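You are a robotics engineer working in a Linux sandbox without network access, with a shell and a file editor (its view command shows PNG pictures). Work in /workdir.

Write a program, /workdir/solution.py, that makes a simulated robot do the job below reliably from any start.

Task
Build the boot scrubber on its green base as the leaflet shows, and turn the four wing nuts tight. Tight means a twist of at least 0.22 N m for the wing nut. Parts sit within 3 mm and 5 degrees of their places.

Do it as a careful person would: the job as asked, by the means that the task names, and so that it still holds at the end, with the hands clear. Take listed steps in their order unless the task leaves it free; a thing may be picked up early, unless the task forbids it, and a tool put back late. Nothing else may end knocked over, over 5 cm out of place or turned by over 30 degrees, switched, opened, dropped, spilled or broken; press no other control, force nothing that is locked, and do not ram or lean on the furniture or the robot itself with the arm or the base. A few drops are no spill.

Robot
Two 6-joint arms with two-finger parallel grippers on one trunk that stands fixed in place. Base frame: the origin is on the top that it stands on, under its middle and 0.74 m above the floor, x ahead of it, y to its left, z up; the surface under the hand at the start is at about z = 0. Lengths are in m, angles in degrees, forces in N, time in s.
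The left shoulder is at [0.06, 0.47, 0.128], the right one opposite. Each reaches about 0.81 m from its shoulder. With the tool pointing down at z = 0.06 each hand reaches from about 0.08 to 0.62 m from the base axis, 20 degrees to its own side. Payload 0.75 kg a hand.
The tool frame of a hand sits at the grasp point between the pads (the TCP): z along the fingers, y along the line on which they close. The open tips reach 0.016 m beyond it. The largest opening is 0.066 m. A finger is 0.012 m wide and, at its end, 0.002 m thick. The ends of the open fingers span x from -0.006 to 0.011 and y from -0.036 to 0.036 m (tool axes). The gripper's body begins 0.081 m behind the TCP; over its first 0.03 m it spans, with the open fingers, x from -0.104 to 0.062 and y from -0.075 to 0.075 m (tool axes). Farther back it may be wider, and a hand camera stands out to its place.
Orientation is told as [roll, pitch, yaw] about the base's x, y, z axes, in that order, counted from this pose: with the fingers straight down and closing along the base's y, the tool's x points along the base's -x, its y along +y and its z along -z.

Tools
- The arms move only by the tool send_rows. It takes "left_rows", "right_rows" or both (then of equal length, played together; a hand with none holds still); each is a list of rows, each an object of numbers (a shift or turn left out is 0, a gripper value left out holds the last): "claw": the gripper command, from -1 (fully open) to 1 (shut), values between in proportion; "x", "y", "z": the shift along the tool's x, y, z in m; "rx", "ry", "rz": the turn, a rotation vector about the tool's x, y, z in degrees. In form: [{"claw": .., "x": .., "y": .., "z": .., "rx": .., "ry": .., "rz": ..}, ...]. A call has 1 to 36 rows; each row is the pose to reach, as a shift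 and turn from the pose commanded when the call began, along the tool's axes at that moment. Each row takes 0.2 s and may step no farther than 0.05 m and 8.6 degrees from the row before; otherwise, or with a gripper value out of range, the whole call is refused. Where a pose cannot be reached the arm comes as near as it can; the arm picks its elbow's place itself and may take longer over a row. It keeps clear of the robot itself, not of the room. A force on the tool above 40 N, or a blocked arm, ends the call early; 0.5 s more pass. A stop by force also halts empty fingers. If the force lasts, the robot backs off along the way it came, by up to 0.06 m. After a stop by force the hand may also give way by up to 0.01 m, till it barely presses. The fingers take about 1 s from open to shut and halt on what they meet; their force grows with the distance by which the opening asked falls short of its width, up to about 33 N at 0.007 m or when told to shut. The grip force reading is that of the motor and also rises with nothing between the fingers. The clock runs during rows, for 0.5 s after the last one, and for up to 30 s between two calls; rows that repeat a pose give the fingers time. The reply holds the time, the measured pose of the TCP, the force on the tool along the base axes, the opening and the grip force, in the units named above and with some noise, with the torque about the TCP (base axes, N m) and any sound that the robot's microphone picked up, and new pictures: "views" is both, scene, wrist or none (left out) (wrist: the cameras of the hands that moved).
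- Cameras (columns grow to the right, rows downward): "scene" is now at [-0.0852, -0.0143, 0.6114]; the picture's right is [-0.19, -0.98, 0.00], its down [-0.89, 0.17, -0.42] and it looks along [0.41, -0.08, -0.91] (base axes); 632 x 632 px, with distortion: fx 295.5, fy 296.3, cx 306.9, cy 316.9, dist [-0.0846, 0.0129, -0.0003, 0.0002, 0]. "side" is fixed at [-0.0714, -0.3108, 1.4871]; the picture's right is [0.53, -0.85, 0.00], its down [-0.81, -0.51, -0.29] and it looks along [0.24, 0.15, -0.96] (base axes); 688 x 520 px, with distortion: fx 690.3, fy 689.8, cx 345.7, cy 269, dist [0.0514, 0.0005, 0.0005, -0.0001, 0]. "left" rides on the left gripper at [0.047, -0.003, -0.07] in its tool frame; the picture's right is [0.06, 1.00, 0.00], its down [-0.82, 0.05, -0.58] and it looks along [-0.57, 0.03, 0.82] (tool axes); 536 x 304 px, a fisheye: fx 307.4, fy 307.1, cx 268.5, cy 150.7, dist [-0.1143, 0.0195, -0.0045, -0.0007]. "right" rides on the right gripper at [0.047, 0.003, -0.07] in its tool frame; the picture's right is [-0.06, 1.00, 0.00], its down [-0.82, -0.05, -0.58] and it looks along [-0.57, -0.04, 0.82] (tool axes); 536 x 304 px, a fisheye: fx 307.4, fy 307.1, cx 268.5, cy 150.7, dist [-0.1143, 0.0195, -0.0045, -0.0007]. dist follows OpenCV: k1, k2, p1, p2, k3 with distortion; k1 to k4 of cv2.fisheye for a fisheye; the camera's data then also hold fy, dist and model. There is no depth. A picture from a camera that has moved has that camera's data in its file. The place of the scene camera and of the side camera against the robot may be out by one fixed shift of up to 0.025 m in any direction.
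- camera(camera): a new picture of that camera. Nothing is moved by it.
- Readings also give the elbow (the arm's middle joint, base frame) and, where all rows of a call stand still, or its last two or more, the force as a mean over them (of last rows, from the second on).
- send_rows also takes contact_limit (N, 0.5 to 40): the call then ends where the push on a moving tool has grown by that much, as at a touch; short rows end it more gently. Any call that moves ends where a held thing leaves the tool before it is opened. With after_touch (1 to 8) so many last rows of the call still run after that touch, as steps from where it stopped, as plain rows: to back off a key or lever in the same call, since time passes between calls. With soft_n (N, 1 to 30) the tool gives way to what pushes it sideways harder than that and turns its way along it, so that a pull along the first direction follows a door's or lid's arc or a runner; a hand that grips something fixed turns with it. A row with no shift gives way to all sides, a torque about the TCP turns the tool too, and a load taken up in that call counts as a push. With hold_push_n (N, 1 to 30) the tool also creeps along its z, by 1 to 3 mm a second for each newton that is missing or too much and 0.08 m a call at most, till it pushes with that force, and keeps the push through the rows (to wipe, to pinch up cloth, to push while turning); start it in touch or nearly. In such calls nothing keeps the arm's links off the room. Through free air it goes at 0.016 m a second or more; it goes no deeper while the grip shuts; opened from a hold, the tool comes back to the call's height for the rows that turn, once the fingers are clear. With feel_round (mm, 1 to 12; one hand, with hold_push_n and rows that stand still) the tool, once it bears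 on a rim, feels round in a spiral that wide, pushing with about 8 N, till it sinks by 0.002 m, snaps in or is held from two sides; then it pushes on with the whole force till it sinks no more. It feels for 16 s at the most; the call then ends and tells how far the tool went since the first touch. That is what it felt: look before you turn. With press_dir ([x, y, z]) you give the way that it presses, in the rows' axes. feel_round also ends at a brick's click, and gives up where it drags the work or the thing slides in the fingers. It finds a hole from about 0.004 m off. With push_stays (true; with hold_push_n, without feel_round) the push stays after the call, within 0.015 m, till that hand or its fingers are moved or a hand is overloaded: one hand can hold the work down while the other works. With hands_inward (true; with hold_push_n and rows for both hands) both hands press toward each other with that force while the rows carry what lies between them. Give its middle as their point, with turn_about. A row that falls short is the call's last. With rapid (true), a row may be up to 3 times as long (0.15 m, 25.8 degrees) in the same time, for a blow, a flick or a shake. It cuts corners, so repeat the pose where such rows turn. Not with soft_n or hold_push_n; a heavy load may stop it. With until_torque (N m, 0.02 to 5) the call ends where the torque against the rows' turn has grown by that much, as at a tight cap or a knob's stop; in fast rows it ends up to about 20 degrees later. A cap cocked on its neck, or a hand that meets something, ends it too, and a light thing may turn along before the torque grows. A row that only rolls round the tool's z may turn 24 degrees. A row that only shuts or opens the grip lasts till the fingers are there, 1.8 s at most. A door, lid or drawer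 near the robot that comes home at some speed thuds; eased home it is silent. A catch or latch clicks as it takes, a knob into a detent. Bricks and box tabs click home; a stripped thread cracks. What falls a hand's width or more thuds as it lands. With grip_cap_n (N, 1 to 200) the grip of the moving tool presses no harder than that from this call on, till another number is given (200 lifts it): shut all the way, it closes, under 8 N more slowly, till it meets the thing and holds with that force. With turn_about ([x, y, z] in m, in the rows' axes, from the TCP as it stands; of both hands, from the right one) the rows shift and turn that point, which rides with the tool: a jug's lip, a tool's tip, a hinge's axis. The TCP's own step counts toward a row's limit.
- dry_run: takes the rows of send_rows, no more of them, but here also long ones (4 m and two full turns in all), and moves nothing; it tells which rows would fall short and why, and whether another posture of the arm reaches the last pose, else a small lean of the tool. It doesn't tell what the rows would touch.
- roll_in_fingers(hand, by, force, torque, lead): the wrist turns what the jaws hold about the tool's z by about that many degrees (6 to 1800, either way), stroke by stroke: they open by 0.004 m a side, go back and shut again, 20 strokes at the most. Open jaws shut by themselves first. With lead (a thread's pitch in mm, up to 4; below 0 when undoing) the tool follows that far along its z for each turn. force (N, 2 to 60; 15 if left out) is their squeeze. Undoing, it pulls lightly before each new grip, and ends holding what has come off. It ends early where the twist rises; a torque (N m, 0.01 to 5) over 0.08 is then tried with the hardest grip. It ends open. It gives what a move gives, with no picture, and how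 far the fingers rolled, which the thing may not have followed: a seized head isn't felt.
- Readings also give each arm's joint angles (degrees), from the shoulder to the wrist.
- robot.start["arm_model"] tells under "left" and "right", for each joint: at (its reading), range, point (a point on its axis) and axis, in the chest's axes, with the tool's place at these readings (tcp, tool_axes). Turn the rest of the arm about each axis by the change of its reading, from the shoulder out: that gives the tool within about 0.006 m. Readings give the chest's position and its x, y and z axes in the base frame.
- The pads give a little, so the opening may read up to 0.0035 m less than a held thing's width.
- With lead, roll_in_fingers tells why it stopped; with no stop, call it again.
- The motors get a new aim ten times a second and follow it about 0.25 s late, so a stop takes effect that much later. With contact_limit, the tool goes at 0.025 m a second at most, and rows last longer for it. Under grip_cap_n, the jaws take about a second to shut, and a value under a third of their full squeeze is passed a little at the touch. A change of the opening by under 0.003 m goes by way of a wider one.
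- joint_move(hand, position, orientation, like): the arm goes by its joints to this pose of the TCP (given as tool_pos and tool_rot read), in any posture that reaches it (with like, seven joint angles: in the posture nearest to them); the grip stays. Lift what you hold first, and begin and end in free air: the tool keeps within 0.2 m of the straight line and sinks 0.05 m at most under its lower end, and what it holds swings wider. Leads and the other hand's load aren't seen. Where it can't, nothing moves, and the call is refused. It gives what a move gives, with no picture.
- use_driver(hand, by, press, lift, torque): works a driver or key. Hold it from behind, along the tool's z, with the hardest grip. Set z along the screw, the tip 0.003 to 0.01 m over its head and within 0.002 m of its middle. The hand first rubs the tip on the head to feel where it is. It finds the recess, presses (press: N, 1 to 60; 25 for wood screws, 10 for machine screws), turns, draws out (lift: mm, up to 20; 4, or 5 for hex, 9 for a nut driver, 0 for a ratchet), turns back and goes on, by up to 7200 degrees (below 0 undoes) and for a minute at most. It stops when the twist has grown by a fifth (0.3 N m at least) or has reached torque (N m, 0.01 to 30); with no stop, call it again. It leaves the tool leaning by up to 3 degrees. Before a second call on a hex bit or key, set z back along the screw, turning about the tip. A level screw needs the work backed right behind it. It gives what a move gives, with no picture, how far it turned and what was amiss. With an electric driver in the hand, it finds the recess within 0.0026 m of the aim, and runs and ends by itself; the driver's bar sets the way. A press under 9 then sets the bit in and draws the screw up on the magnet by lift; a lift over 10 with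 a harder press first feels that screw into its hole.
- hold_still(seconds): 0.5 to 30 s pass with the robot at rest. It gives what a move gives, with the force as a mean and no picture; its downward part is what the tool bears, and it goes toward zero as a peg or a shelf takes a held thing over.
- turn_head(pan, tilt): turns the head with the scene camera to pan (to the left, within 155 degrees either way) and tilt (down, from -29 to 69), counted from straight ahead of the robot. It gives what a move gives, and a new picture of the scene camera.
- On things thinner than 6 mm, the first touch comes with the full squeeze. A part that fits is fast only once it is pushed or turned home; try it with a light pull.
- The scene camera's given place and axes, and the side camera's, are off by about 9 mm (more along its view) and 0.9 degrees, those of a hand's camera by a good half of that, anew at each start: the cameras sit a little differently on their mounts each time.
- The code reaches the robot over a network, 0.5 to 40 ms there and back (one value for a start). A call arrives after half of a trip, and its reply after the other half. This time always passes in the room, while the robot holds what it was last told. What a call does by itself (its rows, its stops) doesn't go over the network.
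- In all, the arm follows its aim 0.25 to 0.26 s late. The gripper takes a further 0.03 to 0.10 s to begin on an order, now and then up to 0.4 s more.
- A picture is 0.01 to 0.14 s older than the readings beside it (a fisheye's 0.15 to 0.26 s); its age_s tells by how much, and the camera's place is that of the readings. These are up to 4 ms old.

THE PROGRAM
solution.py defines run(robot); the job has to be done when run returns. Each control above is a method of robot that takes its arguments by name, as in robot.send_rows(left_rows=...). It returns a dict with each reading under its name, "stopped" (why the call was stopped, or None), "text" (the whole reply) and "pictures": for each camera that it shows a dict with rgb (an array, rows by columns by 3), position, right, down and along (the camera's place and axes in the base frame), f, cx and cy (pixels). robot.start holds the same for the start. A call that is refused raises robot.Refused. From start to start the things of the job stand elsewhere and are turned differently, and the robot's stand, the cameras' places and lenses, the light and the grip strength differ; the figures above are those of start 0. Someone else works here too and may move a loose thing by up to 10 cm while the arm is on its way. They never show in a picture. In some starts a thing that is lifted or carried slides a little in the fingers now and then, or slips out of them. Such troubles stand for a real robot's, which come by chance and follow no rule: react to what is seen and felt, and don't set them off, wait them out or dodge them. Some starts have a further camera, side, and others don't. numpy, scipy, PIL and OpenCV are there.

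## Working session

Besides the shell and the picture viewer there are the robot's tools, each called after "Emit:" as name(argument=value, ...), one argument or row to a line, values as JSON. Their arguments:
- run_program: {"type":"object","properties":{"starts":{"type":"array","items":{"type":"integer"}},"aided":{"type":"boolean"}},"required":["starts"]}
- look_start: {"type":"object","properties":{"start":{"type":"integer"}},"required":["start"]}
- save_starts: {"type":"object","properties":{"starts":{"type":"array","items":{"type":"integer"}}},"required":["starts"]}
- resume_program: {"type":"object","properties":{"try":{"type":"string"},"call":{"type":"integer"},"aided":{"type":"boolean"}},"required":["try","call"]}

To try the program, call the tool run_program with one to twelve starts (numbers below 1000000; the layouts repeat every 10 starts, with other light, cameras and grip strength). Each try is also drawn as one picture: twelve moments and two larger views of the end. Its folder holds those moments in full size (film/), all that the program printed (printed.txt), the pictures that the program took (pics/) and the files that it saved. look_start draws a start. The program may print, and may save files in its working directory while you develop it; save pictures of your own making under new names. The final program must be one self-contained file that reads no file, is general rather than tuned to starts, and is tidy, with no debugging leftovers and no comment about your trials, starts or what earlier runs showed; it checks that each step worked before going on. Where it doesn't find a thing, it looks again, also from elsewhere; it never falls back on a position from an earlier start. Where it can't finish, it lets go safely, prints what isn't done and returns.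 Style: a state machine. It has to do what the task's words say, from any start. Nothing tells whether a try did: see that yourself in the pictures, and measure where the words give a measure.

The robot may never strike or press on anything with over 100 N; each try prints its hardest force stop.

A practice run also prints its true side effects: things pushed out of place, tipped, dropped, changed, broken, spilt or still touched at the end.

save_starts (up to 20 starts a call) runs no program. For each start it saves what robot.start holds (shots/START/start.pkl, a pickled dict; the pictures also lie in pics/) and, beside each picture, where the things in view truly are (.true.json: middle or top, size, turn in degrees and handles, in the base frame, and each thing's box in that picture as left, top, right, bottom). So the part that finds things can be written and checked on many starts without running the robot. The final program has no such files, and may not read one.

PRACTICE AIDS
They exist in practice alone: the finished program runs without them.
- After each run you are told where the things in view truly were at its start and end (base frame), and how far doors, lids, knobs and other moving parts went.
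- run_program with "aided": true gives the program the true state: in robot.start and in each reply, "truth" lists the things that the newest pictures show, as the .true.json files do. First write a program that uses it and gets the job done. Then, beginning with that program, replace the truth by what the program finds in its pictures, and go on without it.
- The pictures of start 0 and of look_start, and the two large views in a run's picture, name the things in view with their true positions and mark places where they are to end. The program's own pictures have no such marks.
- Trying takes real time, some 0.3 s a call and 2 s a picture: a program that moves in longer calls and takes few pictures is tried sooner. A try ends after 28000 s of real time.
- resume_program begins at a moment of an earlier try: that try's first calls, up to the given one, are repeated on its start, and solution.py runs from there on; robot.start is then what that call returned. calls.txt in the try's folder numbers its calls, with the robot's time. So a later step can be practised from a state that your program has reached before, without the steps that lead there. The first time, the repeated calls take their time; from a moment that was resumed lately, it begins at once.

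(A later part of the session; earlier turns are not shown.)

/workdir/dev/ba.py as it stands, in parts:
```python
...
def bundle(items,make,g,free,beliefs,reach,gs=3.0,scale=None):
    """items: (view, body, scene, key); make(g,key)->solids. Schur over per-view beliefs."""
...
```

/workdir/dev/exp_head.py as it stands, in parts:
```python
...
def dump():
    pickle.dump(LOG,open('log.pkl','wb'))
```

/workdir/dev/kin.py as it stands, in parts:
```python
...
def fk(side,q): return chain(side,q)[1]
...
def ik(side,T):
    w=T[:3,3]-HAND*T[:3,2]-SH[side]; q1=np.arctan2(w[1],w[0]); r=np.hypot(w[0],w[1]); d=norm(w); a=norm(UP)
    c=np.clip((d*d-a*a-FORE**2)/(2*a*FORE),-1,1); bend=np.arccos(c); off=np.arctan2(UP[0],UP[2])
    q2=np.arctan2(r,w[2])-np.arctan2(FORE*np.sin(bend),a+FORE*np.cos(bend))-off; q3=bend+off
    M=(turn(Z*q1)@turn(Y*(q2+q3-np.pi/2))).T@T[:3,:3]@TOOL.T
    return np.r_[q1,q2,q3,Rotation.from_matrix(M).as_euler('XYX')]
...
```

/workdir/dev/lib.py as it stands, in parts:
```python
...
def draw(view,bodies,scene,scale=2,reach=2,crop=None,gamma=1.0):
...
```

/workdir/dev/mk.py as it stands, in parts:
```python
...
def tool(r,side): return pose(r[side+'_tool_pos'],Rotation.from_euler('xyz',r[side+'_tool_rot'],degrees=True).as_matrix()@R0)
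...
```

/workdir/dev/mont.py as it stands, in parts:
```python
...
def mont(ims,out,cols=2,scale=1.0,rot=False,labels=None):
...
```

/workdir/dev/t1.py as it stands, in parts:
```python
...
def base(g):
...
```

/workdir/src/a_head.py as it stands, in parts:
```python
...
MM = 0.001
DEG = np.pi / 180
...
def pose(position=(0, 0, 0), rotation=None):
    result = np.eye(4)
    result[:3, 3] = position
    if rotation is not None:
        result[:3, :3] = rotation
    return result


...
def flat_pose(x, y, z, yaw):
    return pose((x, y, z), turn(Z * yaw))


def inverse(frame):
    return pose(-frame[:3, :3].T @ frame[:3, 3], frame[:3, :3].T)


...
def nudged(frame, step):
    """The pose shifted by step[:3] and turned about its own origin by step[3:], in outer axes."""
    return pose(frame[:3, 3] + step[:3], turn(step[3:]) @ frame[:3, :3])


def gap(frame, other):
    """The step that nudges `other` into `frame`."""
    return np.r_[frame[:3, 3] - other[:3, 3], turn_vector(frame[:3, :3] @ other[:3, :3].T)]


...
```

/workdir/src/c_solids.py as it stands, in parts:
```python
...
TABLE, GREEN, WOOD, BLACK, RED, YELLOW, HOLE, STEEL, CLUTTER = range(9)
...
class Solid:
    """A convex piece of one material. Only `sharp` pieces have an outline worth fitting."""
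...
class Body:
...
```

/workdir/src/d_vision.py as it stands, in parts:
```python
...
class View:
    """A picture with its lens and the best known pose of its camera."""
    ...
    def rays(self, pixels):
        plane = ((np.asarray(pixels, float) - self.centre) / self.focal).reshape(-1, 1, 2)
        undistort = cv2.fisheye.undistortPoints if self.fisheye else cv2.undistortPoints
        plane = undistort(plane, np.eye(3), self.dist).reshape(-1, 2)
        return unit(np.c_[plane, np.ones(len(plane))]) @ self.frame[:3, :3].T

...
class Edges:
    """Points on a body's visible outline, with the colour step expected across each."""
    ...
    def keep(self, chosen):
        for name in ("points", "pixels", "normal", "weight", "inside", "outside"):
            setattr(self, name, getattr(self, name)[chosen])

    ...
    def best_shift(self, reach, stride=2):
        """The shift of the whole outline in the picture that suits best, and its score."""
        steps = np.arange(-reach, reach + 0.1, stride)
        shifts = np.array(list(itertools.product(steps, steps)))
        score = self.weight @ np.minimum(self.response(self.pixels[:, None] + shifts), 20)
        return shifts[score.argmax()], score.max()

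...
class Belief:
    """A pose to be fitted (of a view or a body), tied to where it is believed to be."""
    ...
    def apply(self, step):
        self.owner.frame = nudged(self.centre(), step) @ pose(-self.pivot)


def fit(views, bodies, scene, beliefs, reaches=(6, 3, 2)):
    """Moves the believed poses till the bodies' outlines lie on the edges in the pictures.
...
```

View /workdir/start0/pics/000_scene.png

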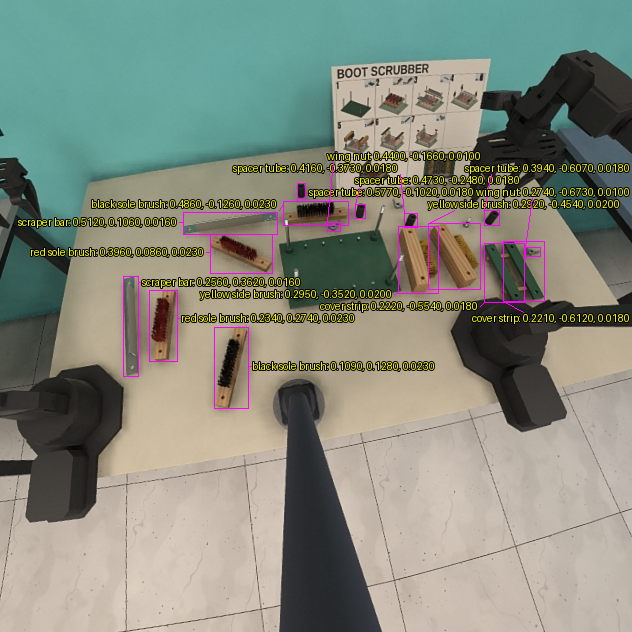

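View /workdir/start0/pics/000_side.png

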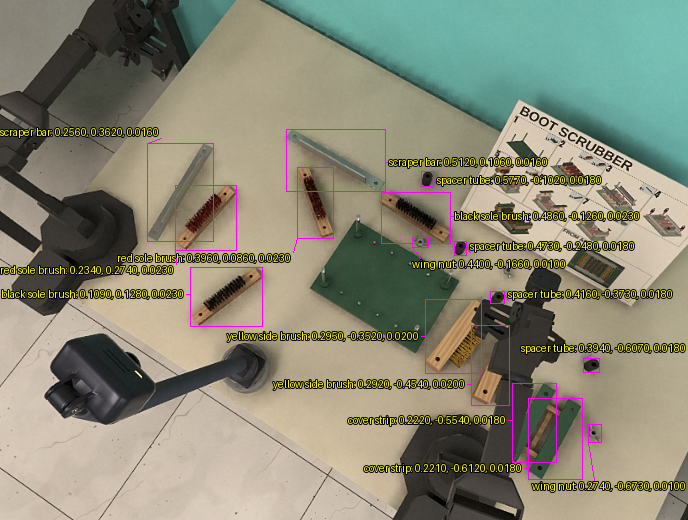

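```bash
cd /workdir; cat start0/pics/*.json | head -c 1500; echo; python3 -c "
import json,glob
for f in sorted(glob.glob('shots/0/pics/*.true.json'))[:1]:
    print(f); print(json.dumps(json.load(open(f)))[:3000])
"; ls v runs/003_start0 runs/003_start0/pics | head -100; cat dev/mont.py
```

```text
{"position": [0.3494, 0.4666, 0.3044], "right": [-0.0628, 0.998, 0.0028], "down": [0.828, 0.0506, 0.5585], "along": [0.5572, 0.0373, -0.8295], "f": 307.4, "cx": 268.5, "cy": 150.7, "fy": 307.1, "dist": [-0.1143, 0.0195, -0.0045, -0.0007], "model": "fisheye", "age_s": 0.179}{"position": [0.2315, -0.4111, 0.3137], "right": [0.0611, 0.9981, -0.007], "down": [0.8261, -0.0466, 0.5617], "along": [0.5604, -0.0401, -0.8273], "f": 307.4, "cx": 268.5, "cy": 150.7, "fy": 307.1, "dist": [-0.1143, 0.0195, -0.0045, -0.0007], "model": "fisheye", "age_s": 0.162}{"position": [-0.0852, -0.0143, 0.6114], "right": [-0.1871, -0.9823, 0.0], "down": [-0.8924, 0.17, -0.418], "along": [0.4106, -0.0782, -0.9084], "f": 295.5, "cx": 306.9, "cy": 316.9, "fy": 296.3, "dist": [-0.0846, 0.0129, -0.0003, 0.0002, 0], "model": "radial", "age_s": 0.111}{"position": [-0.0714, -0.3108, 1.4871], "right": [0.5283, -0.8491, 0.0], "down": [-0.8134, -0.506, -0.287], "along": [0.2437, 0.1516, -0.9579], "f": 690.3, "cx": 345.7, "cy": 269.0, "fy": 689.8, "dist": [0.0514, 0.0005, 0.0005, -0.0001, 0], "model": "radial", "age_s": 0.128}
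shots/0/pics/000_left.true.json
{"time_s": 0.0, "things": [{"name": "black sole brush", "centre": [0.486, -0.126, 0.023], "size": [0.028, 0.17, 0.045], "yaw": 177.0, "tilt": 0, "foot_top_z": [0.0, 0.045], "box": [-36, 107, -5, 140]}, {"name": "red sole brush", "centre": [0.396, 0.086, 0.023], "size": [0.028, 0.17, 0.045], "yaw": -38.0, "tilt": 0, "foot_top_z": [0.0, 0.045], "box": [-26, -3, 64, 115]}, {"name": "red sole brush", "centre": [0.234, 0.274, 0.023], "size": [0.028, 0.17, 0.045], "yaw": -96.0, "tilt": 0, "foot_top_z": [0.0, 0.045], "box": [15, -139, 162, 19]}, {"name": "black sole brush", "centre": [0.109, 0.128, 0.023], "size": [0.028, 0.17, 0.045], "yaw": -109.0, "tilt": 0, "foot_top_z": [0.0, 0.045], "box": [21, -65, 29, -55]}, {"name": "scraper bar", "centre": [0.256, 0.362, 0.016], "size": [0.256, 0.026, 0.032], "yaw": 6.0, "tilt": 0, "foot_top_z": [0.0, 0.032], "box": [66, -151, 226, 44]}, {"name": "yellow side brush", "centre": [0.295, -0.352, 0.02], "size": [0.063, 0.17, 0.04], "yaw": -97.0, "tilt": 0, "foot_top_z": [0.0, 0.04]}, {"name": "cover strip", "centre": [0.222, -0.554, 0.018], "size": [0.028, 0.17, 0.008], "yaw": -91.0, "tilt": 0, "foot_top_z": [0.014, 0.022]}, {"name": "scraper bar", "centre": [0.512, 0.106, 0.016], "size": [0.256, 0.026, 0.032], "yaw": -90.0, "tilt": 0, "foot_top_z": [0.0, 0.032], "box": [-4, 114, 92, 140]}, {"name": "yellow side brush", "centre": [0.292, -0.454, 0.02], "size": [0.063, 0.17, 0.04], "yaw": -85.0, "tilt": 0, "foot_top_z": [0.0, 0.04]}, {"name": "cover strip", "centre": [0.221, -0.612, 0.018], "size": [0.028, 0.17, 0.008], "yaw": -91.0, "tilt": 0, "foot_top_z": [0.014, 0.022]}, {"name": "spacer tube", "centre": [0.577, -0.102, 0.018], "size": [0.023, 0.023, 0.035], "yaw": -14.0, "tilt": 0, "foot_top_z": [0.0, 0.035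], "box": [-17, 153, -4, 173]}, {"name": "spacer tube", "centre": [0.473, -0.248, 0.018], "size": [0.023, 0.023, 0.035], "yaw": -33.0, "tilt": 0, "foot_top_z": [0.0, 0.035]}, {"name": "spacer tube", "centre": [0.394, -0.607, 0.018], "size": [0.023, 0.023, 0.035], "yaw": 157.0, "tilt": 0, "foot_top_z": [0.0, 0.035]}, {"name": "spacer tube", "centre": [0.416, -0.373, 0.018], "size": [0.023, 0.023, 0.035], "yaw": -97.0, "tilt": 0, "foot_top_z": [0.0, 0.035]}, {"name": "wing nut", "centre": [0.274, -0.673, 0.01], "size": [0.039, 0.018, 0.019], "yaw": 61.0, "tilt": 0, "foot_top_z": [0.0, 0.019]}, {"name": "wing nut", "centre": [0.44, -0.166, 0.01], "size": [0.039, 0.018, 0.019], "yaw": 98.0, "tilt": 0, "foot_top_z": [0.0, 0.019], "box": [-34, 100, -32, 108]}]}
runs/003_start0:
calls.txt
film
film.png
log.pkl
pics
printed.txt
solution.py

runs/003_start0/pics:
000_left.json
000_left.png
000_right.json
000_right.png
000_scene.json
000_scene.png
000_side.json
000_side.png
001_right.json
001_right.png
002_right.json
002_right.png
003_right.json
003_right.png
005_right.json
005_right.png
006_right.json
006_right.png
007_right.json
007_right.png
008_right.json
008_right.png
010_right.json
010_right.png
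012_right.json
012_right.png
014_right.json
014_right.png
015_right.json
015_right.png
017_right.json
017_right.png
018_right.json
018_right.png
020_right.json
020_right.png
021_right.json
021_right.png
024_left.json
024_left.png
025_left.json
025_left.png
027_left.json
027_left.png
028_left.json
028_left.png
030_left.json
030_left.png
031_left.json
031_left.png
033_left.json
033_left.png

v:
m.png
m2.png
m3.png
import sys,cv2,numpy as np
def mont(ims,out,cols=2,scale=1.0,rot=False,labels=None):
    L=[]
    for k,im in enumerate(ims):
        name=None
        if isinstance(im,str): name=im.split('/')[-1]; im=cv2.imread(im)
        if rot: im=im[::-1,::-1]
        im=cv2.resize(np.ascontiguousarray(im),None,fx=scale,fy=scale,interpolation=cv2.INTER_CUBIC if scale>1 else cv2.INTER_AREA)
        if labels: name=labels[k]
        if name: cv2.putText(im,name,(3,14),0,0.45,(0,255,255),1)
        L.append(im)
    h=max(i.shape[0] for i in L); w=max(i.shape[1] for i in L)
    rows=(len(L)+cols-1)//cols
    M=np.zeros((rows*h,cols*w,3),np.uint8)
    for k,i in enumerate(L): M[k//cols*h:k//cols*h+i.shape[0],k%cols*w:k%cols*w+i.shape[1]]=i
    cv2.imwrite(out,M)
if __name__=='__main__':
    a=sys.argv
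    mont(a[5:],a[1],int(a[2]),float(a[3]),a[4]=='r')
```

```bash
cd /workdir/dev; python3 mont.py ../v/m.png 3 1.0 r ../runs/003_start0/pics/0{01,02,03,05,06,07,08,10,12,14,15,17,18,20,21}_right.png; python3 mont.py ../v/m2.png 3 1.0 r ../runs/003_start0/pics/0{24,25,27,28,30,31,33}_left.png
```

```text
(no output)
```

View /workdir/v/m.png

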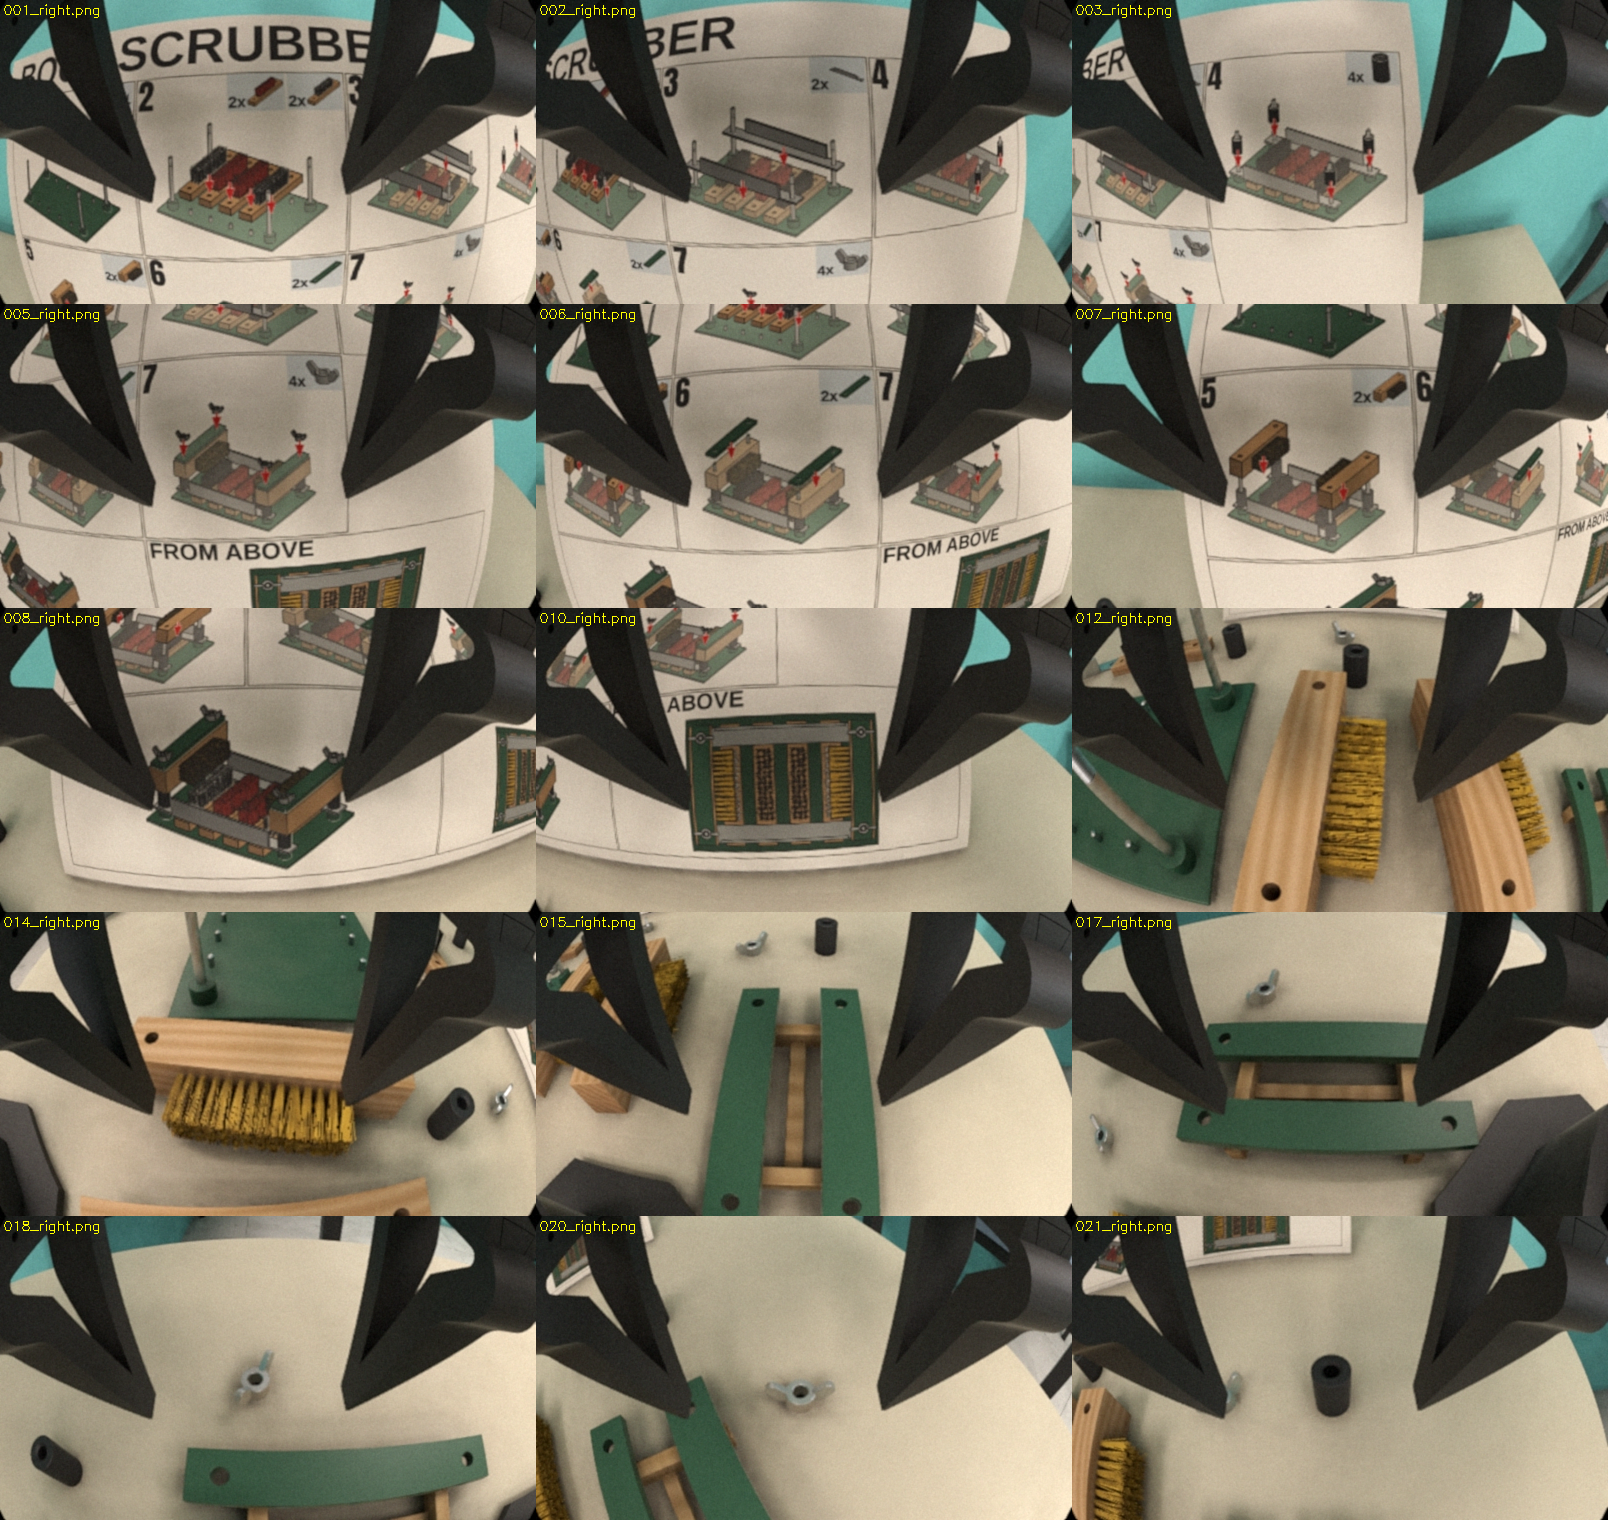

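View /workdir/v/m2.png

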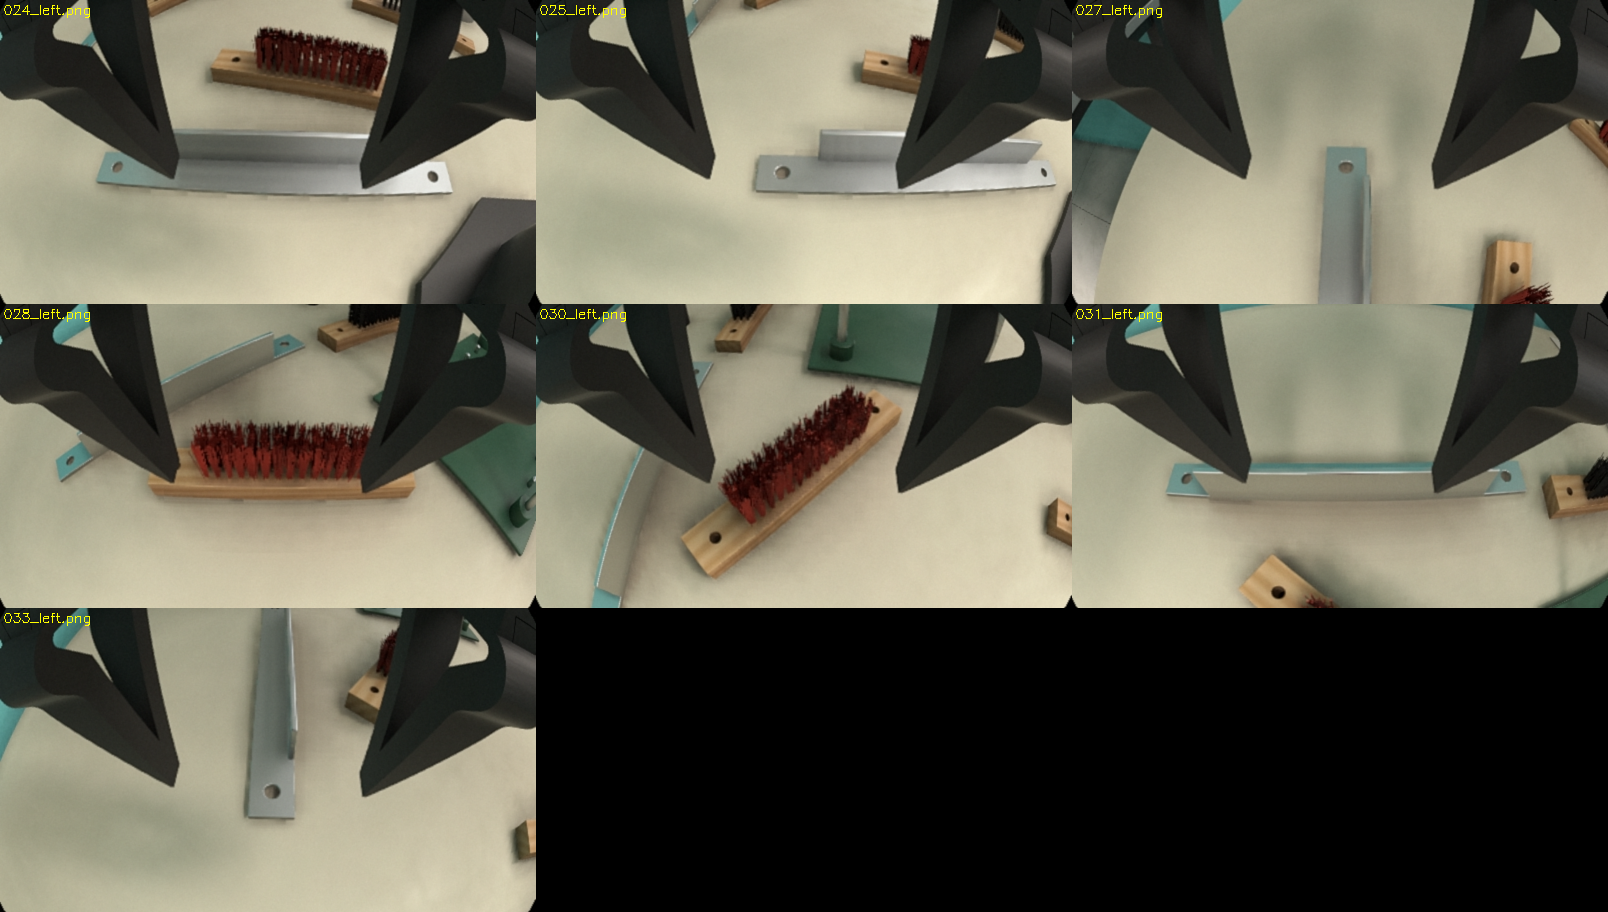

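```bash
cd /workdir/dev; cat > t5.py <<'EOF'
from ba import *
from kin import *
from t1 import base,G
def fingers(op):
    S=[]
    for s in (-1,1):
        P=[(x,s*(op*500+y),z) for z,xs,ys in ((16,(-0.35,9.55),(0,1.6)),(-25,(-15.2,17.8),(4.1,19.5))) for x in xs for y in ys]
        S.append(Solid(np.array(P)*MM,BLACK))
    return S
if __name__=='__main__':
    L=pickle.load(open('../runs/004_start4/log.pkl','rb'))
    for k,l in enumerate(L):
        tag,side,p,R,r=l
        if side in r.get('pictures',{}) and side+'_tool_pos' in r:
            T=tool(r,side); print(k,tag,side,T[:3,3],np.array(r[side+'_tool_rot']),(ik(side,T)/DEG).round(1),r[side+'_opening'])
        else: print(k,tag,side,list(r.get('pictures',{})))
EOF
python3 t5.py; sed -n 1,40p e3.py
```

```text
0  left []
1 cal right [ 0.242 -0.067  0.214] [ 1.6 -3.7  0. ] [66.9 14.4 73.8 -2.8 88.9 66.8] 0.0659
2 cal right [ 0.268 -0.033  0.227] [6.3 1.6 0. ] [62.8 22.3 59.4  4.3 93.4 63.3] 0.0659
3 cal right [ 0.293 -0.102  0.201] [ 4.6 -7.2 44.7] [56.3  9.4 83.7  3.1 79.  10.9] 0.0659
4 cal right [ 0.28  -0.091  0.202] [-5.2  5.9 44.8] [61.3 21.  66.5 -3.4 99.6 15.9] 0.0659
5 cal right [ 0.326 -0.083  0.195] [-7.3 -5.2 90. ] [ 56.8  16.   75.5  -3.3  80.2 -32.5] 0.0659
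6 cal right [ 0.338 -0.082  0.217] [-1.6  8.3 89.6] [ 56.8  30.3  48.6  -6.1 107.1 -34.4] 0.0659
7 cal right [ 0.345 -0.064  0.199] [  3.4  -1.3 134.9] [ 54.2  32.4  48.1   1.9 102.6 -80.4] 0.0659
8 cal right [ 0.377 -0.052  0.191] [ -2.2  -0.1 134.9] [ 52.9  34.9  45.3  -0.2  97.6 -82. ] 0.0659
9 cal right [ 0.382 -0.044  0.191] [  1.4  -2.9 179.1] [  52.3   48.1   21.     1.6  113.7 -126.2] 0.0659
10 cal right [ 0.381 -0.046  0.193] [  2.2  -3.4 179.1] [  52.3   50.3   16.5    1.6  117.  -126.2] 0.0659
11 cal right [ 0.364 -0.096  0.152] [  2.   -6.7 120.5] [ 47.9  25.2  69.4   7.   85.3 -73.3] 0.0659
12 cal right [ 0.362 -0.086  0.139] [ -7.9  -3.6 120.1] [ 51.6  20.9  78.7   0.5  71.7 -68.4] 0.0659
13 cal right [ 0.276 -0.065  0.149] [-0.8 -8.6 59.7] [62.4 14.8 86.  -1.3 70.7  3.1] 0.0659
14 cal right [ 0.309 -0.08   0.146] [ 3.4 -9.6 59.4] [55.8 15.2 86.2  4.3 69.3 -5.1] 0.0659
15 cal right [0.26  0.004 0.184] [5.9 5.3 0.1] [64.3 30.6 54.3  7.3 92.  65. ] 0.0659
16 cal right [0.282 0.005 0.178] [ 2.8  0.6 -0.5] [64.3 34.4 48.6  1.7 94.6 65. ] 0.0659
17 cal right [0.28  0.037 0.175] [  7.9   1.7 -45. ] [ 67.1  36.8  45.4  -1.4  89.8 112.1] 0.0659
18 cal right [ 0.295 -0.     0.187] [  6.9   5.1 -45.4] [ 62.4  28.9  56.7   2.7  86.2 108.1] 0.0659
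19 step0 right [ 0.272 -0.038  0.148] [ 3.4 -1.1 -0.9] [63.6 22.6 74.   0.5 79.8 64.4] 0.0659
20 step right [ 0.272 -0.038  0.148] [ 3.4 -1.1 -0.7] [63.6 22.6 74.   0.5 79.8 64.2] 0.0659
21 step right [ 0.272 -0.038  0.148] [ 3.3 -1.1 -0.4] [63.6 22.6 74.   0.5 79.9 63.9] 0.0659
22 step right [ 0.272 -0.039  0.149] [ 3.3 -1.1 -0.3] [63.6 22.5 74.   0.5 80.  63.8] 0.0659
23 step right [ 0.274 -0.039  0.151] [ 3.5 -1.2 -0.3] [63.4 22.5 73.6  0.5 80.2 63.6] 0.0659
24 step right [ 0.275 -0.039  0.151] [ 3.5 -1.3 -0.3] [63.4 22.6 73.6  0.4 80.2 63.6] 0.0659
25 step right [ 0.275 -0.038  0.151] [ 3.6 -1.3 -0.3] [63.4 22.6 73.6  0.4 80.1 63.6] 0.0659
26 step right [ 0.275 -0.039  0.15 ] [ 3.6 -1.3 -0.3] [63.4 22.5 73.8  0.4 79.9 63.6] 0.0659
27 step right [ 0.272 -0.038  0.149] [ 3.5 -1.2 -0.3] [63.6 22.5 73.9  0.5 79.9 63.8] 0.0659
28 step right [ 0.272 -0.038  0.15 ] [ 3.5 -1.2 -0.3] [63.7 22.5 73.9  0.5 79.9 63.9] 0.0659
29 step right [ 0.271 -0.037  0.151] [ 3.5 -1.3 -0.3] [63.8 22.5 73.6  0.4 80.2 64. ] 0.0659
30 step right [ 0.271 -0.035  0.155] [ 3.9 -1.4 -0.4] [63.9 22.5 72.9  0.4 80.4 64.2] 0.0659
31 step right [ 0.272 -0.033  0.155] [ 4.  -1.5 -0.4] [64.  22.9 72.3  0.4 80.6 64.3] 0.0659
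32 step right [ 0.272 -0.033  0.155] [ 4.  -1.5 -0.4] [64.  22.9 72.3  0.4 80.6 64.3] 0.0659
33 step right [ 0.271 -0.034  0.153] [ 3.8 -1.4 -0.4] [64.  22.9 72.7  0.4 80.4 64.3] 0.0659
34 step right [ 0.271 -0.035  0.151] [ 3.5 -1.3 -0.4] [64.  22.9 73.1  0.3 80.3 64.4] 0.0659
35 step right [ 0.27  -0.037  0.148] [ 3.3 -1.2 -0.4] [64.  22.7 74.   0.3 79.9 64.3] 0.0659
36  right []
37 cal left [0.24  0.149 0.237] [ 6.6  7.  -0.2] [-59.3   7.8  78.9  -2.6 102.5 -59.1] 0.0659
38 cal left [0.28  0.148 0.215] [ 7.1 -5.7 -0.2] [-60.    7.8  83.1   8.5  92.3 -60. ] 0.0659
39 cal left [0.29  0.192 0.181] [ -0.4  -4.2 -45. ] [-50.5  -1.8 101.4   0.   76.2  -5.5] 0.0659
40 cal left [0.294 0.142 0.213] [  0.4  -1.3 -45. ] [-54.8   7.4  83.6   0.6  87.8  -9.8] 0.0659
41 cal left [0.329 0.154 0.204] [  1.7  -7.4 -90.1] [-47.9   6.3  87.1  -3.8  80.   42.6] 0.0659
42 cal left [0.305 0.204 0.179] [  0.1   6.9 -90.1] [-49.9   4.4  94.3   4.5  86.5  39.8] 0.0659
43 cal left [0.378 0.173 0.184] [  -2.5   -1.1 -134.9] [-42.6  16.8  75.9  -1.   89.9  92.3] 0.0659
44 cal left [0.35  0.146 0.194] [  -4.     6.1 -135.2] [-50.7  18.1  72.4   5.7  94.1  84.4] 0.0659
45 cal left [0.39 0.13 0.19] [   1.2    0.8 -178.8] [-45.8  22.2  66.6  -0.2  89.8 133.1] 0.0659
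46 cal left [0.388 0.153 0.192] [  -1.4    4.7 -179.1] [-46.   17.6  73.4   4.4  86.8 132.9] 0.0659
47 cal left [0.367 0.155 0.191] [   0.4    1.8 -120.3] [-46.5  15.9  75.8   1.8  88.4  73.7] 0.0659
48 cal left [0.363 0.171 0.208] [   6.4   -7.1 -120.1] [-42.    7.6  84.8  -5.7  79.9  78.3] 0.0659
49 cal left [0.276 0.187 0.182] [ -7.6  -2.2 -60.3] [-48.2  -0.5  99.8  -8.   80.3  13.6] 0.0659
50 cal left [0.275 0.201 0.181] [  2.9   6.8 -60.2] [-53.5   1.9  97.    3.7  87.5   6.5] 0.0659
51 cal left [0.259 0.156 0.209] [-1.  -0.6 -0.1] [-57.6   1.5  91.8  -0.   85.5 -57.5] 0.0659
52 cal left [0.272 0.146 0.201] [-3.6 -4.2 -0.3] [-57.6   1.8  93.1   1.6  79.8 -57.4] 0.0659
53 cal left [0.27  0.068 0.232] [-2.9  7.6 44.6] [ -59.5   15.6   69.    -6.6   90.7 -104.7] 0.0659
54 cal left [0.294 0.107 0.223] [ 4.2  3.1 45. ] [ -55.4   17.    68.3   -3.8   98.3 -100.7] 0.0659
55 step0 left [0.272 0.145 0.177] [0.3 0.  0.5] [-57.    6.2  92.    0.2  82.  -57.6] 0.0659
56 step left [0.272 0.145 0.177] [0.3 0.  0.4] [-57.    6.2  92.    0.2  82.  -57.5] 0.0659
57 step left [0.272 0.145 0.177] [0.3 0.  0.1] [-57.    6.2  92.    0.2  82.1 -57.2] 0.0659
58 step left [0.273 0.145 0.178] [0.3 0.  0. ] [-56.9   6.3  91.9   0.2  82.1 -56.9] 0.0659
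59 step left [0.274 0.146 0.178] [ 0.3  0.  -0.1] [-56.6   6.2  91.8   0.2  82.2 -56.6] 0.0659
60 step left [0.275 0.146 0.178] [ 0.3  0.  -0.1] [-56.6   6.2  91.7   0.2  82.3 -56.5] 0.0659
61 step left [0.274 0.146 0.178] [ 0.3  0.  -0.1] [-56.6   6.2  91.8   0.2  82.3 -56.5] 0.0659
62 step left [0.274 0.146 0.178] [ 0.2  0.  -0.1] [-56.6   6.2  91.8   0.1  82.2 -56.5] 0.0659
63 step left [0.272 0.145 0.177] [ 0.2  0.  -0.1] [-57.    6.1  92.1   0.1  82.  -56.9] 0.0659
64 step left [0.271 0.146 0.177] [ 0.3  0.  -0.1] [-57.    5.9  92.4   0.2  81.9 -56.9] 0.0659
65 step left [0.27  0.147 0.177] [ 0.2  0.  -0.1] [-57.    5.6  92.7   0.1  81.8 -56.9] 0.0659
66 step left [0.27  0.149 0.177] [ 0.2  0.  -0.1] [-57.    5.3  93.2   0.1  81.7 -56.9] 0.0659
67 step left [0.27  0.15  0.177] [0.2 0.  0. ] [-56.9   5.1  93.4   0.1  81.7 -56.9] 0.0659
68 step left [0.27  0.15  0.177] [0.2 0.  0. ] [-56.8   5.1  93.4   0.1  81.7 -56.9] 0.0659
69 step left [0.27  0.15  0.178] [0.2 0.  0. ] [-56.9   5.1  93.4   0.1  81.7 -56.9] 0.0659
70 step left [0.27  0.149 0.179] [ 0.  -0.2  0. ] [-56.9   5.   93.2   0.2  81.7 -56.9] 0.0659
71 step left [0.271 0.148 0.18 ] [-0.1 -0.2  0. ] [-56.9   5.2  92.8   0.1  81.8 -56.9] 0.0659
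72  left []
73  left []
74  right []
75 hand right [ 0.296 -0.09   0.269] [ -2.3 -58.9  92. ] [ 41.7  -7.6 109.4  58.5  47.9 -78.4] 0.0659
76  left []
77 hand right ['right']
78  left []
79 hand right ['right']
80  left []
81  left [0.298 0.141 0.251] [ 0.1  0.1 -0.5] [-54.1   9.5  73.4  -0.   97.2 -53.6] 0.0
82 hand right ['right']
CAM=np.array([0.047,0,-0.07]); ALONG=np.array([-0.574,0,0.819])
def look(A,P,dist,rpy,tag,off=0.0):
    R=rpy2R(rpy)
    a=Rot.from_rotvec([0,off,0],degrees=True).apply(ALONG)
    p=np.asarray(P)-R@(a*dist+CAM)
    return A.go(p,rpy,views='wrist',tag=tag,hold=2)
def run(robot):
    R=Arm(robot,'right'); L=Arm(robot,'left')
    rng=np.random.default_rng(0)
    C=np.array([0.32,0.045,0.03])
    L.go([0.3,0.45,0.25],[0,0,0])
    for A,s in ((R,-1),(L,1)):
        for yaw in (0,-45*s,-90*s,-135*s,-180*s+s,-120*s,-60*s,0,45*s):
            for k in range(2):
                rpy=[rng.uniform(-8,8),rng.uniform(-8,8),yaw]
                Rm=rpy2R(rpy)
                p=C+np.array([rng.uniform(-.02,.02),0.08*s+rng.uniform(-.03,.03),rng.uniform(0.14,0.2)])+Rm[:,0]*0.06
                A.go(p,rpy,views='wrist',tag='cal',hold=2)
        # small steps
        A.go([0.27,0.045+0.1*s,0.18],[0,0,0],views='wrist',tag='step0',hold=2)
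        for ax in (0,1):
            for d in (2,2,2,2,-2,-2,-2,-2):
                v=np.zeros(3); v[ax]=d*1e-3
                A.go(A.p+v,A.R,views='wrist',tag='step',hold=2)
        A.go([0.3,0.45*s,0.25],[0,0,0])
    # one hand seen by the other
    L.go([0.3,0.14,0.25],[0,0,0])
    R.go([0.3,-0.15,0.3],[0,0,90])
    R.go([0.3,-0.1,0.3],[0,-55,90],views='both',tag='hand',hold=2)
    for yaw in (-90,-180+1):
        L.go([0.3,0.14,0.25],[0,0,yaw])
        r=robot.camera(camera='right'); r.update({k:v for k,v in L.r.items() if k.startswith('left')}); LOG.append(('hand','right',R.p,R.R,r))
    L.go([0.3,0.14,0.25],[0,0,-90],claw=1,hold=5)
    L.go([0.3,0.14,0.25],[0,0,0],claw=1,views='wrist')
    r=robot.camera(camera='right'); print({k:v for k,v in r.items() if k!='pictures'}); LOG.append(('hand','right',R.p,R.R,r))
    dump()
```

```bash
cd /workdir/dev; cat > t6.py <<'EOF'
from t5 import *
import io,contextlib
with contextlib.redirect_stdout(io.StringIO()):
    import t2
L=t2.L
g=dict(G,px=94.2,py=134.4,sx=68,sy=113,sh=121,nx=68,ny=46,nh=18)
B=Body(base(g),flat_pose(t2.s.x[8]*1e-3,t2.s.x[9]*1e-3,0,0))
t2.res(t2.s.x)
MOUNT={}
for side,ks in (('right',(1,5,9)),('left',(37,41,81))):
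    vs=[View(L[k][4]['pictures'][side]) for k in ks]
    M=inverse(tool(L[ks[0]][4],side))@vs[0].given
    its=[]
    for v,k in zip(vs,ks):
        v.frame=M; op=L[k][4][side+'_opening']; b=Body(fingers(op),pose()); its.append((v,b,[b],op))
    bl=Belief(vs[0],0.004,0.5*DEG); bl.group=vs
    e=Edges(vs[0],its[0][1],its[0][2]); e.keep(e.points[:,2]>-0.005); sh,_=e.best_shift(36)
    a,b=vs[0].rays([vs[0].centre,vs[0].centre+sh]); bl.apply(np.r_[(a-b)*0.098,0,0,0])
    for v in vs: v.frame=vs[0].frame
    for reach in (20,14,10,8,5,3,3,2): bundle(its,lambda g,op:fingers(op),{'a':0},['a'],[bl],reach)
    MOUNT[side]=vs[0].frame; print(side,gap(vs[0].frame,M)*[1e3,1e3,1e3,57.3,57.3,57.3])
def predict(side,k,o): return fk(side,ik(side,tool(L[k][4],side))+o)@MOUNT[side]
V={}
for side in ('right','left'):
    known={k:t2.V[k].frame for k in t2.V if L[k][1]==side}
    ks=[k for k,l in enumerate(L) if l[1]==side and l[0] in('cal','step','step0')]
    def solve():
        f=lambda o:np.r_[np.concatenate([gap(predict(side,k,o),F)/[.003,.003,.003,.01,.01,.01] for k,F in known.items()]),o/.04]
        return least_squares(f,np.zeros(6),loss='soft_l1').x
    o=solve(); print(side,o/DEG)
    ks.sort(key=lambda k:min(abs(k-j) for j in known))
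    for k in ks:
        v=View(L[k][4]['pictures'][side],predict(side,k,o))
        def scr():
            v.screens=[Body([Solid(s.corners*1.0,CLUTTER) for s in fingers(0.064)],v.frame@inverse(MOUNT[side]))]
        scr()
        bl=Belief(v,0.01,2*DEG)
        e=Edges(v,B,[B]); sh,sc=e.best_shift(16)
        a,b=v.rays([v.centre,v.centre+sh]); v.frame=nudged(v.frame,np.r_[0,0,0,np.cross(b,a)]); scr()
        s=fit([v],[B],[B],[bl],(8,6,4,3)); scr()
        m,w=s[v,B]
        print(k,sh,gap(v.frame,bl.start)*[1e3,1e3,1e3,57.3,57.3,57.3],round(m),round(w))
        if m>0.5*w:
            V[k]=v
            if L[k][0]=='cal': known[k]=v.frame; o=solve()
    print(side,o/DEG)
pickle.dump(({k:v.frame for k,v in V.items()},MOUNT,B.frame),open('base4.pkl','wb'))
EOF
python3 t6.py | grep -v ^reach
```

```text
right [ 2.166 -4.828 -3.41   0.241 -0.54  -0.087]
left [ 3.929 -0.976  2.793 -0.43   0.346  0.211]
right [ 1.832  1.168 -1.104 -4.615  1.36  -0.69 ]
5 [0. 0.] [-1.242 -0.519 -1.601  0.152 -0.182  0.103] 292 346
6 [ 0. -2.] [-0.889  0.752 -0.986  0.161  0.046 -0.173] 232 276
14 [0. 0.] [-0.161  0.308  0.652 -0.193 -0.398  0.247] 237 317
4 [0. 0.] [-0.301  0.223  0.066  0.002 -0.334 -0.118] 235 305
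7 [-2. -2.] [-0.442 -0.629 -0.76   0.01   0.427 -0.234] 194 293
13 [ 2. -2.] [ 0.635 -0.071  0.974 -0.122 -0.363  0.252] 203 275
15 [ 0. -2.] [ 0.72  -0.941  0.809  0.129 -0.492  0.072] 217 280
3 [0. 0.] [-0.747  0.042 -0.81  -0.073 -0.203  0.102] 234 277
8 [-2. -2.] [-1.725  0.342 -0.442 -0.039  0.288 -0.332] 168 221
12 [-2.  0.] [-0.943  0.379  0.555 -0.196  0.176 -0.186] 171 287
16 [ 0. -2.] [ 0.823 -0.751  1.157  0.111 -0.402 -0.027] 163 201
2 [ 0. -2.] [ 0.004 -1.206 -0.466  0.18  -0.436  0.088] 156 186
9 [-2. -4.] [-2.611 -2.288 -0.264 -0.309  0.406 -0.555] 190 311
11 [-2. -2.] [-0.722  0.816  0.261 -0.113  0.27   0.088] 220 313
17 [-2. -4.] [-0.487 -0.549  0.288 -0.296 -0.759  0.134] 220 277
1 [ 0. -2.] [ 0.481 -1.463 -1.347  0.229 -0.477  0.135] 155 201
10 [-2. -4.] [-3.394 -3.094 -0.6    0.069  0.282 -0.452] 191 304
18 [ 0. -2.] [-0.08  -1.017  0.259 -0.143 -0.511  0.216] 191 226
19 [ 0. -2.] [ 0.868 -0.432 -0.122  0.15  -0.455  0.056] 175 238
20 [ 0. -2.] [ 0.893 -0.394 -0.141  0.154 -0.475  0.088] 177 240
21 [ 0. -2.] [ 0.811 -0.391 -0.128  0.238 -0.484  0.012] 176 240
22 [ 0. -2.] [ 1.168 -0.084 -0.51   0.137 -0.477  0.09 ] 170 238
23 [ 0. -2.] [ 0.949 -0.497 -0.564  0.211 -0.465  0.144] 174 233
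24 [ 0. -2.] [ 1.031 -0.596 -0.485  0.278 -0.425  0.117] 175 232
25 [ 0. -2.] [ 0.963 -0.591 -0.478  0.227 -0.464  0.106] 175 232
26 [ 0. -2.] [ 0.95  -0.424 -0.32   0.169 -0.417  0.105] 174 232
27 [ 0. -2.] [ 1.104 -0.448 -0.544  0.2   -0.481  0.056] 173 238
28 [ 0. -2.] [ 1.268 -0.453 -0.511  0.196 -0.417  0.032] 173 237
29 [ 0. -2.] [ 1.322 -0.364 -0.243  0.205 -0.347  0.034] 169 238
30 [ 0. -2.] [ 1.407 -0.533 -0.098  0.215 -0.424  0.107] 174 235
31 [ 0. -2.] [ 0.835 -0.571 -0.298  0.165 -0.396  0.078] 175 233
32 [ 0. -2.] [ 0.669 -0.512 -0.255  0.165 -0.417  0.083] 177 234
33 [ 0. -2.] [ 0.941 -0.233 -0.37   0.224 -0.461  0.109] 178 238
34 [ 0. -2.] [ 1.262 -0.702 -0.181  0.24  -0.355  0.117] 177 241
35 [ 0. -2.] [ 0.995 -0.591 -0.292  0.18  -0.417  0.153] 172 242
right [ 1.93   0.687 -0.109 -4.864  0.553 -0.592]
left [-2.369 -1.485  1.76   0.759 -3.797 -4.908]
39 [0. 0.] [-2.248  1.058 -1.214 -0.531 -0.18   0.364] 251 313
38 [-2.  4.] [-2.479  1.472 -3.103  0.088  0.034  0.147] 188 230
40 [0. 0.] [-0.897  1.73  -3.752 -0.36  -0.436 -0.005] 230 284
37 [2. 2.] [-1.372 -0.523 -0.493 -0.209  0.248 -0.169] 232 288
41 [-2.  0.] [ 1.169  2.322 -0.102 -0.219 -0.091  0.191] 214 255
42 [ 0. -2.] [-0.385 -0.318  0.17  -0.318  0.339  0.31 ] 266 310
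43 [2. 2.] [-0.061  5.416 -3.597 -0.38   0.572  0.346] 212 255
44 [4. 0.] [ 1.125  3.421 -4.891 -0.218  1.     0.359] 199 248
45 [6. 0.] [-0.288  7.105 -3.947 -0.34   0.334 -0.007] 282 336
46 [4. 0.] [-0.149  6.547 -3.743 -0.359  0.559  0.244] 271 342
47 [0. 0.] [ 0.325  2.727 -2.501 -0.308  0.161 -0.032] 265 350
48 [0. 2.] [-0.008  3.296  0.052 -0.257 -0.253 -0.006] 258 308
49 [ 2. -6.] [-0.145 -3.326  3.073 -0.079 -0.76  -0.381] 209 244
50 [ 2. -4.] [-1.309 -3.86   2.024  0.123 -0.352 -0.018] 219 292
51 [ 2. -2.] [-2.372 -2.787  1.472  0.293 -0.703 -0.161] 193 275
52 [ 2. -2.] [-0.9   -2.357  2.028  0.44  -0.55  -0.086] 201 246
53 [ 2. -2.] [-3.538  0.356 -2.897  0.404 -1.112 -0.57 ] 203 243
54 [-2. -2.] [-1.446  1.925 -1.219  0.168 -0.41  -0.303] 194 233
55 [ 2. -2.] [ 0.436 -2.52   1.634  0.174 -0.269 -0.088] 216 271
56 [ 2. -2.] [ 0.208 -2.285  1.42   0.172 -0.292 -0.158] 210 269
57 [ 2. -2.] [ 0.146 -2.123  1.203  0.143 -0.32  -0.105] 215 271
58 [ 2. -2.] [ 0.006 -1.565  1.046  0.116 -0.333 -0.169] 207 266
59 [ 2. -2.] [ 0.147 -1.766  0.918  0.155 -0.304 -0.05 ] 207 265
60 [ 2. -2.] [ 0.103 -1.695  0.942  0.107 -0.323 -0.11 ] 207 263
61 [ 2. -2.] [ 0.087 -1.866  1.114  0.132 -0.334 -0.136] 211 265
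62 [ 2. -2.] [ 0.028 -1.879  0.948  0.207 -0.348 -0.141] 207 263
63 [ 2. -2.] [ 0.018 -2.292  1.293  0.219 -0.355 -0.07 ] 210 271
64 [ 2. -2.] [-0.184 -2.043  1.206  0.119 -0.354 -0.113] 213 274
65 [ 2. -2.] [-0.099 -2.013  1.012  0.171 -0.386 -0.121] 212 275
66 [ 2. -2.] [-0.166 -2.107  1.484  0.201 -0.384 -0.104] 214 279
67 [ 2. -2.] [-0.244 -2.078  1.207  0.191 -0.406 -0.132] 215 279
68 [ 2. -2.] [-0.242 -2.019  1.125  0.155 -0.423 -0.148] 213 278
69 [ 2. -2.] [-0.19  -1.986  1.146  0.163 -0.432 -0.15 ] 212 279
70 [ 2. -2.] [ 0.162 -2.04   1.282  0.202 -0.328 -0.159] 205 273
71 [ 2. -2.] [-0.197 -2.143  1.019  0.167 -0.433 -0.174] 211 269
left [-2.017 -2.258  3.464  0.095 -5.1   -4.921]
```

```bash
cd /workdir/dev; cat > t7.py <<'EOF'
from t5 import *
L=pickle.load(open('../runs/004_start4/log.pkl','rb'))
F,MOUNT,BF=pickle.load(open('base4.pkl','rb'))
g=dict(G,px=94.2,py=134.4,sx=68,sy=113,sh=121,nx=68,ny=46,nh=18)
B=Body(base(g),BF)
V={}
for k,f in F.items():
    side=L[k][1]; v=View(L[k][4]['pictures'][side],f)
    v.screens=[Body([Solid(s.corners*1.0,CLUTTER) for s in fingers(0.064)],v.frame@inverse(MOUNT[side]))]; V[k]=v
cal=[k for k in V if L[k][0]=='cal']
bel=[Belief(V[k],0.01,2*DEG) for k in cal]
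for reach in (4,3,3,2,2):
    g=bundle([(V[k],B,[B],0) for k in cal],lambda g,k:base(g),g,[n for n in g if n!='sy'],bel,reach)
for k in V:
    if k not in cal: fit([V[k]],[B],[B],[Belief(V[k],0.01,2*DEG)],(3,2,2))
pickle.dump(({k:v.frame for k,v in V.items()},MOUNT,B.frame,g),open('base4b.pkl','wb'))
mont([draw(V[k],[B],[B],1.6,gamma=.7) for k in (5,14,39,46)],'../v/m.png',2)
EOF
python3 t7.py
```

```text
reach 4 n 11019 mad 0.318 {'px': 95.029, 'py': 135.259, 'pt': 6.227, 'sx': 68.406, 'br': 10.277, 'bh': 22.574, 'sr': 3.818, 'sh': 120.976, 'nx': 68.395, 'ny': 46.194, 'nr': 2.621, 'nh': 17.846} [0.07 0.08 0.52 0.05 0.4  0.6  0.02 0.45 0.07 0.06 0.05 0.49]
reach 3 n 10952 mad 0.234 {'px': 95.291, 'py': 135.549, 'pt': 5.304, 'sx': 68.533, 'br': 10.375, 'bh': 22.157, 'sr': 3.777, 'sh': 120.756, 'nx': 68.538, 'ny': 46.302, 'nr': 2.507, 'nh': 18.232} [0.07 0.09 0.54 0.05 0.26 0.53 0.02 0.47 0.07 0.06 0.05 0.51]
reach 3 n 11153 mad 0.215 {'px': 95.42, 'py': 135.702, 'pt': 4.745, 'sx': 68.59, 'br': 10.432, 'bh': 21.755, 'sr': 3.75, 'sh': 120.581, 'nx': 68.585, 'ny': 46.377, 'nr': 2.409, 'nh': 18.538} [0.07 0.08 0.53 0.05 0.24 0.53 0.02 0.47 0.07 0.06 0.05 0.5 ]
reach 2 n 11125 mad 0.2 {'px': 95.467, 'py': 135.763, 'pt': 4.503, 'sx': 68.614, 'br': 10.438, 'bh': 21.564, 'sr': 3.743, 'sh': 120.493, 'nx': 68.612, 'ny': 46.406, 'nr': 2.385, 'nh': 18.588} [0.08 0.09 0.57 0.05 0.26 0.56 0.02 0.5  0.07 0.06 0.05 0.53]
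reach 2 n 11134 mad 0.191 {'px': 95.493, 'py': 135.799, 'pt': 4.388, 'sx': 68.629, 'br': 10.448, 'bh': 21.472, 'sr': 3.736, 'sh': 120.472, 'nx': 68.628, 'ny': 46.424, 'nr': 2.368, 'nh': 18.632} [0.08 0.09 0.57 0.05 0.26 0.56 0.02 0.5  0.07 0.06 0.05 0.53]
```

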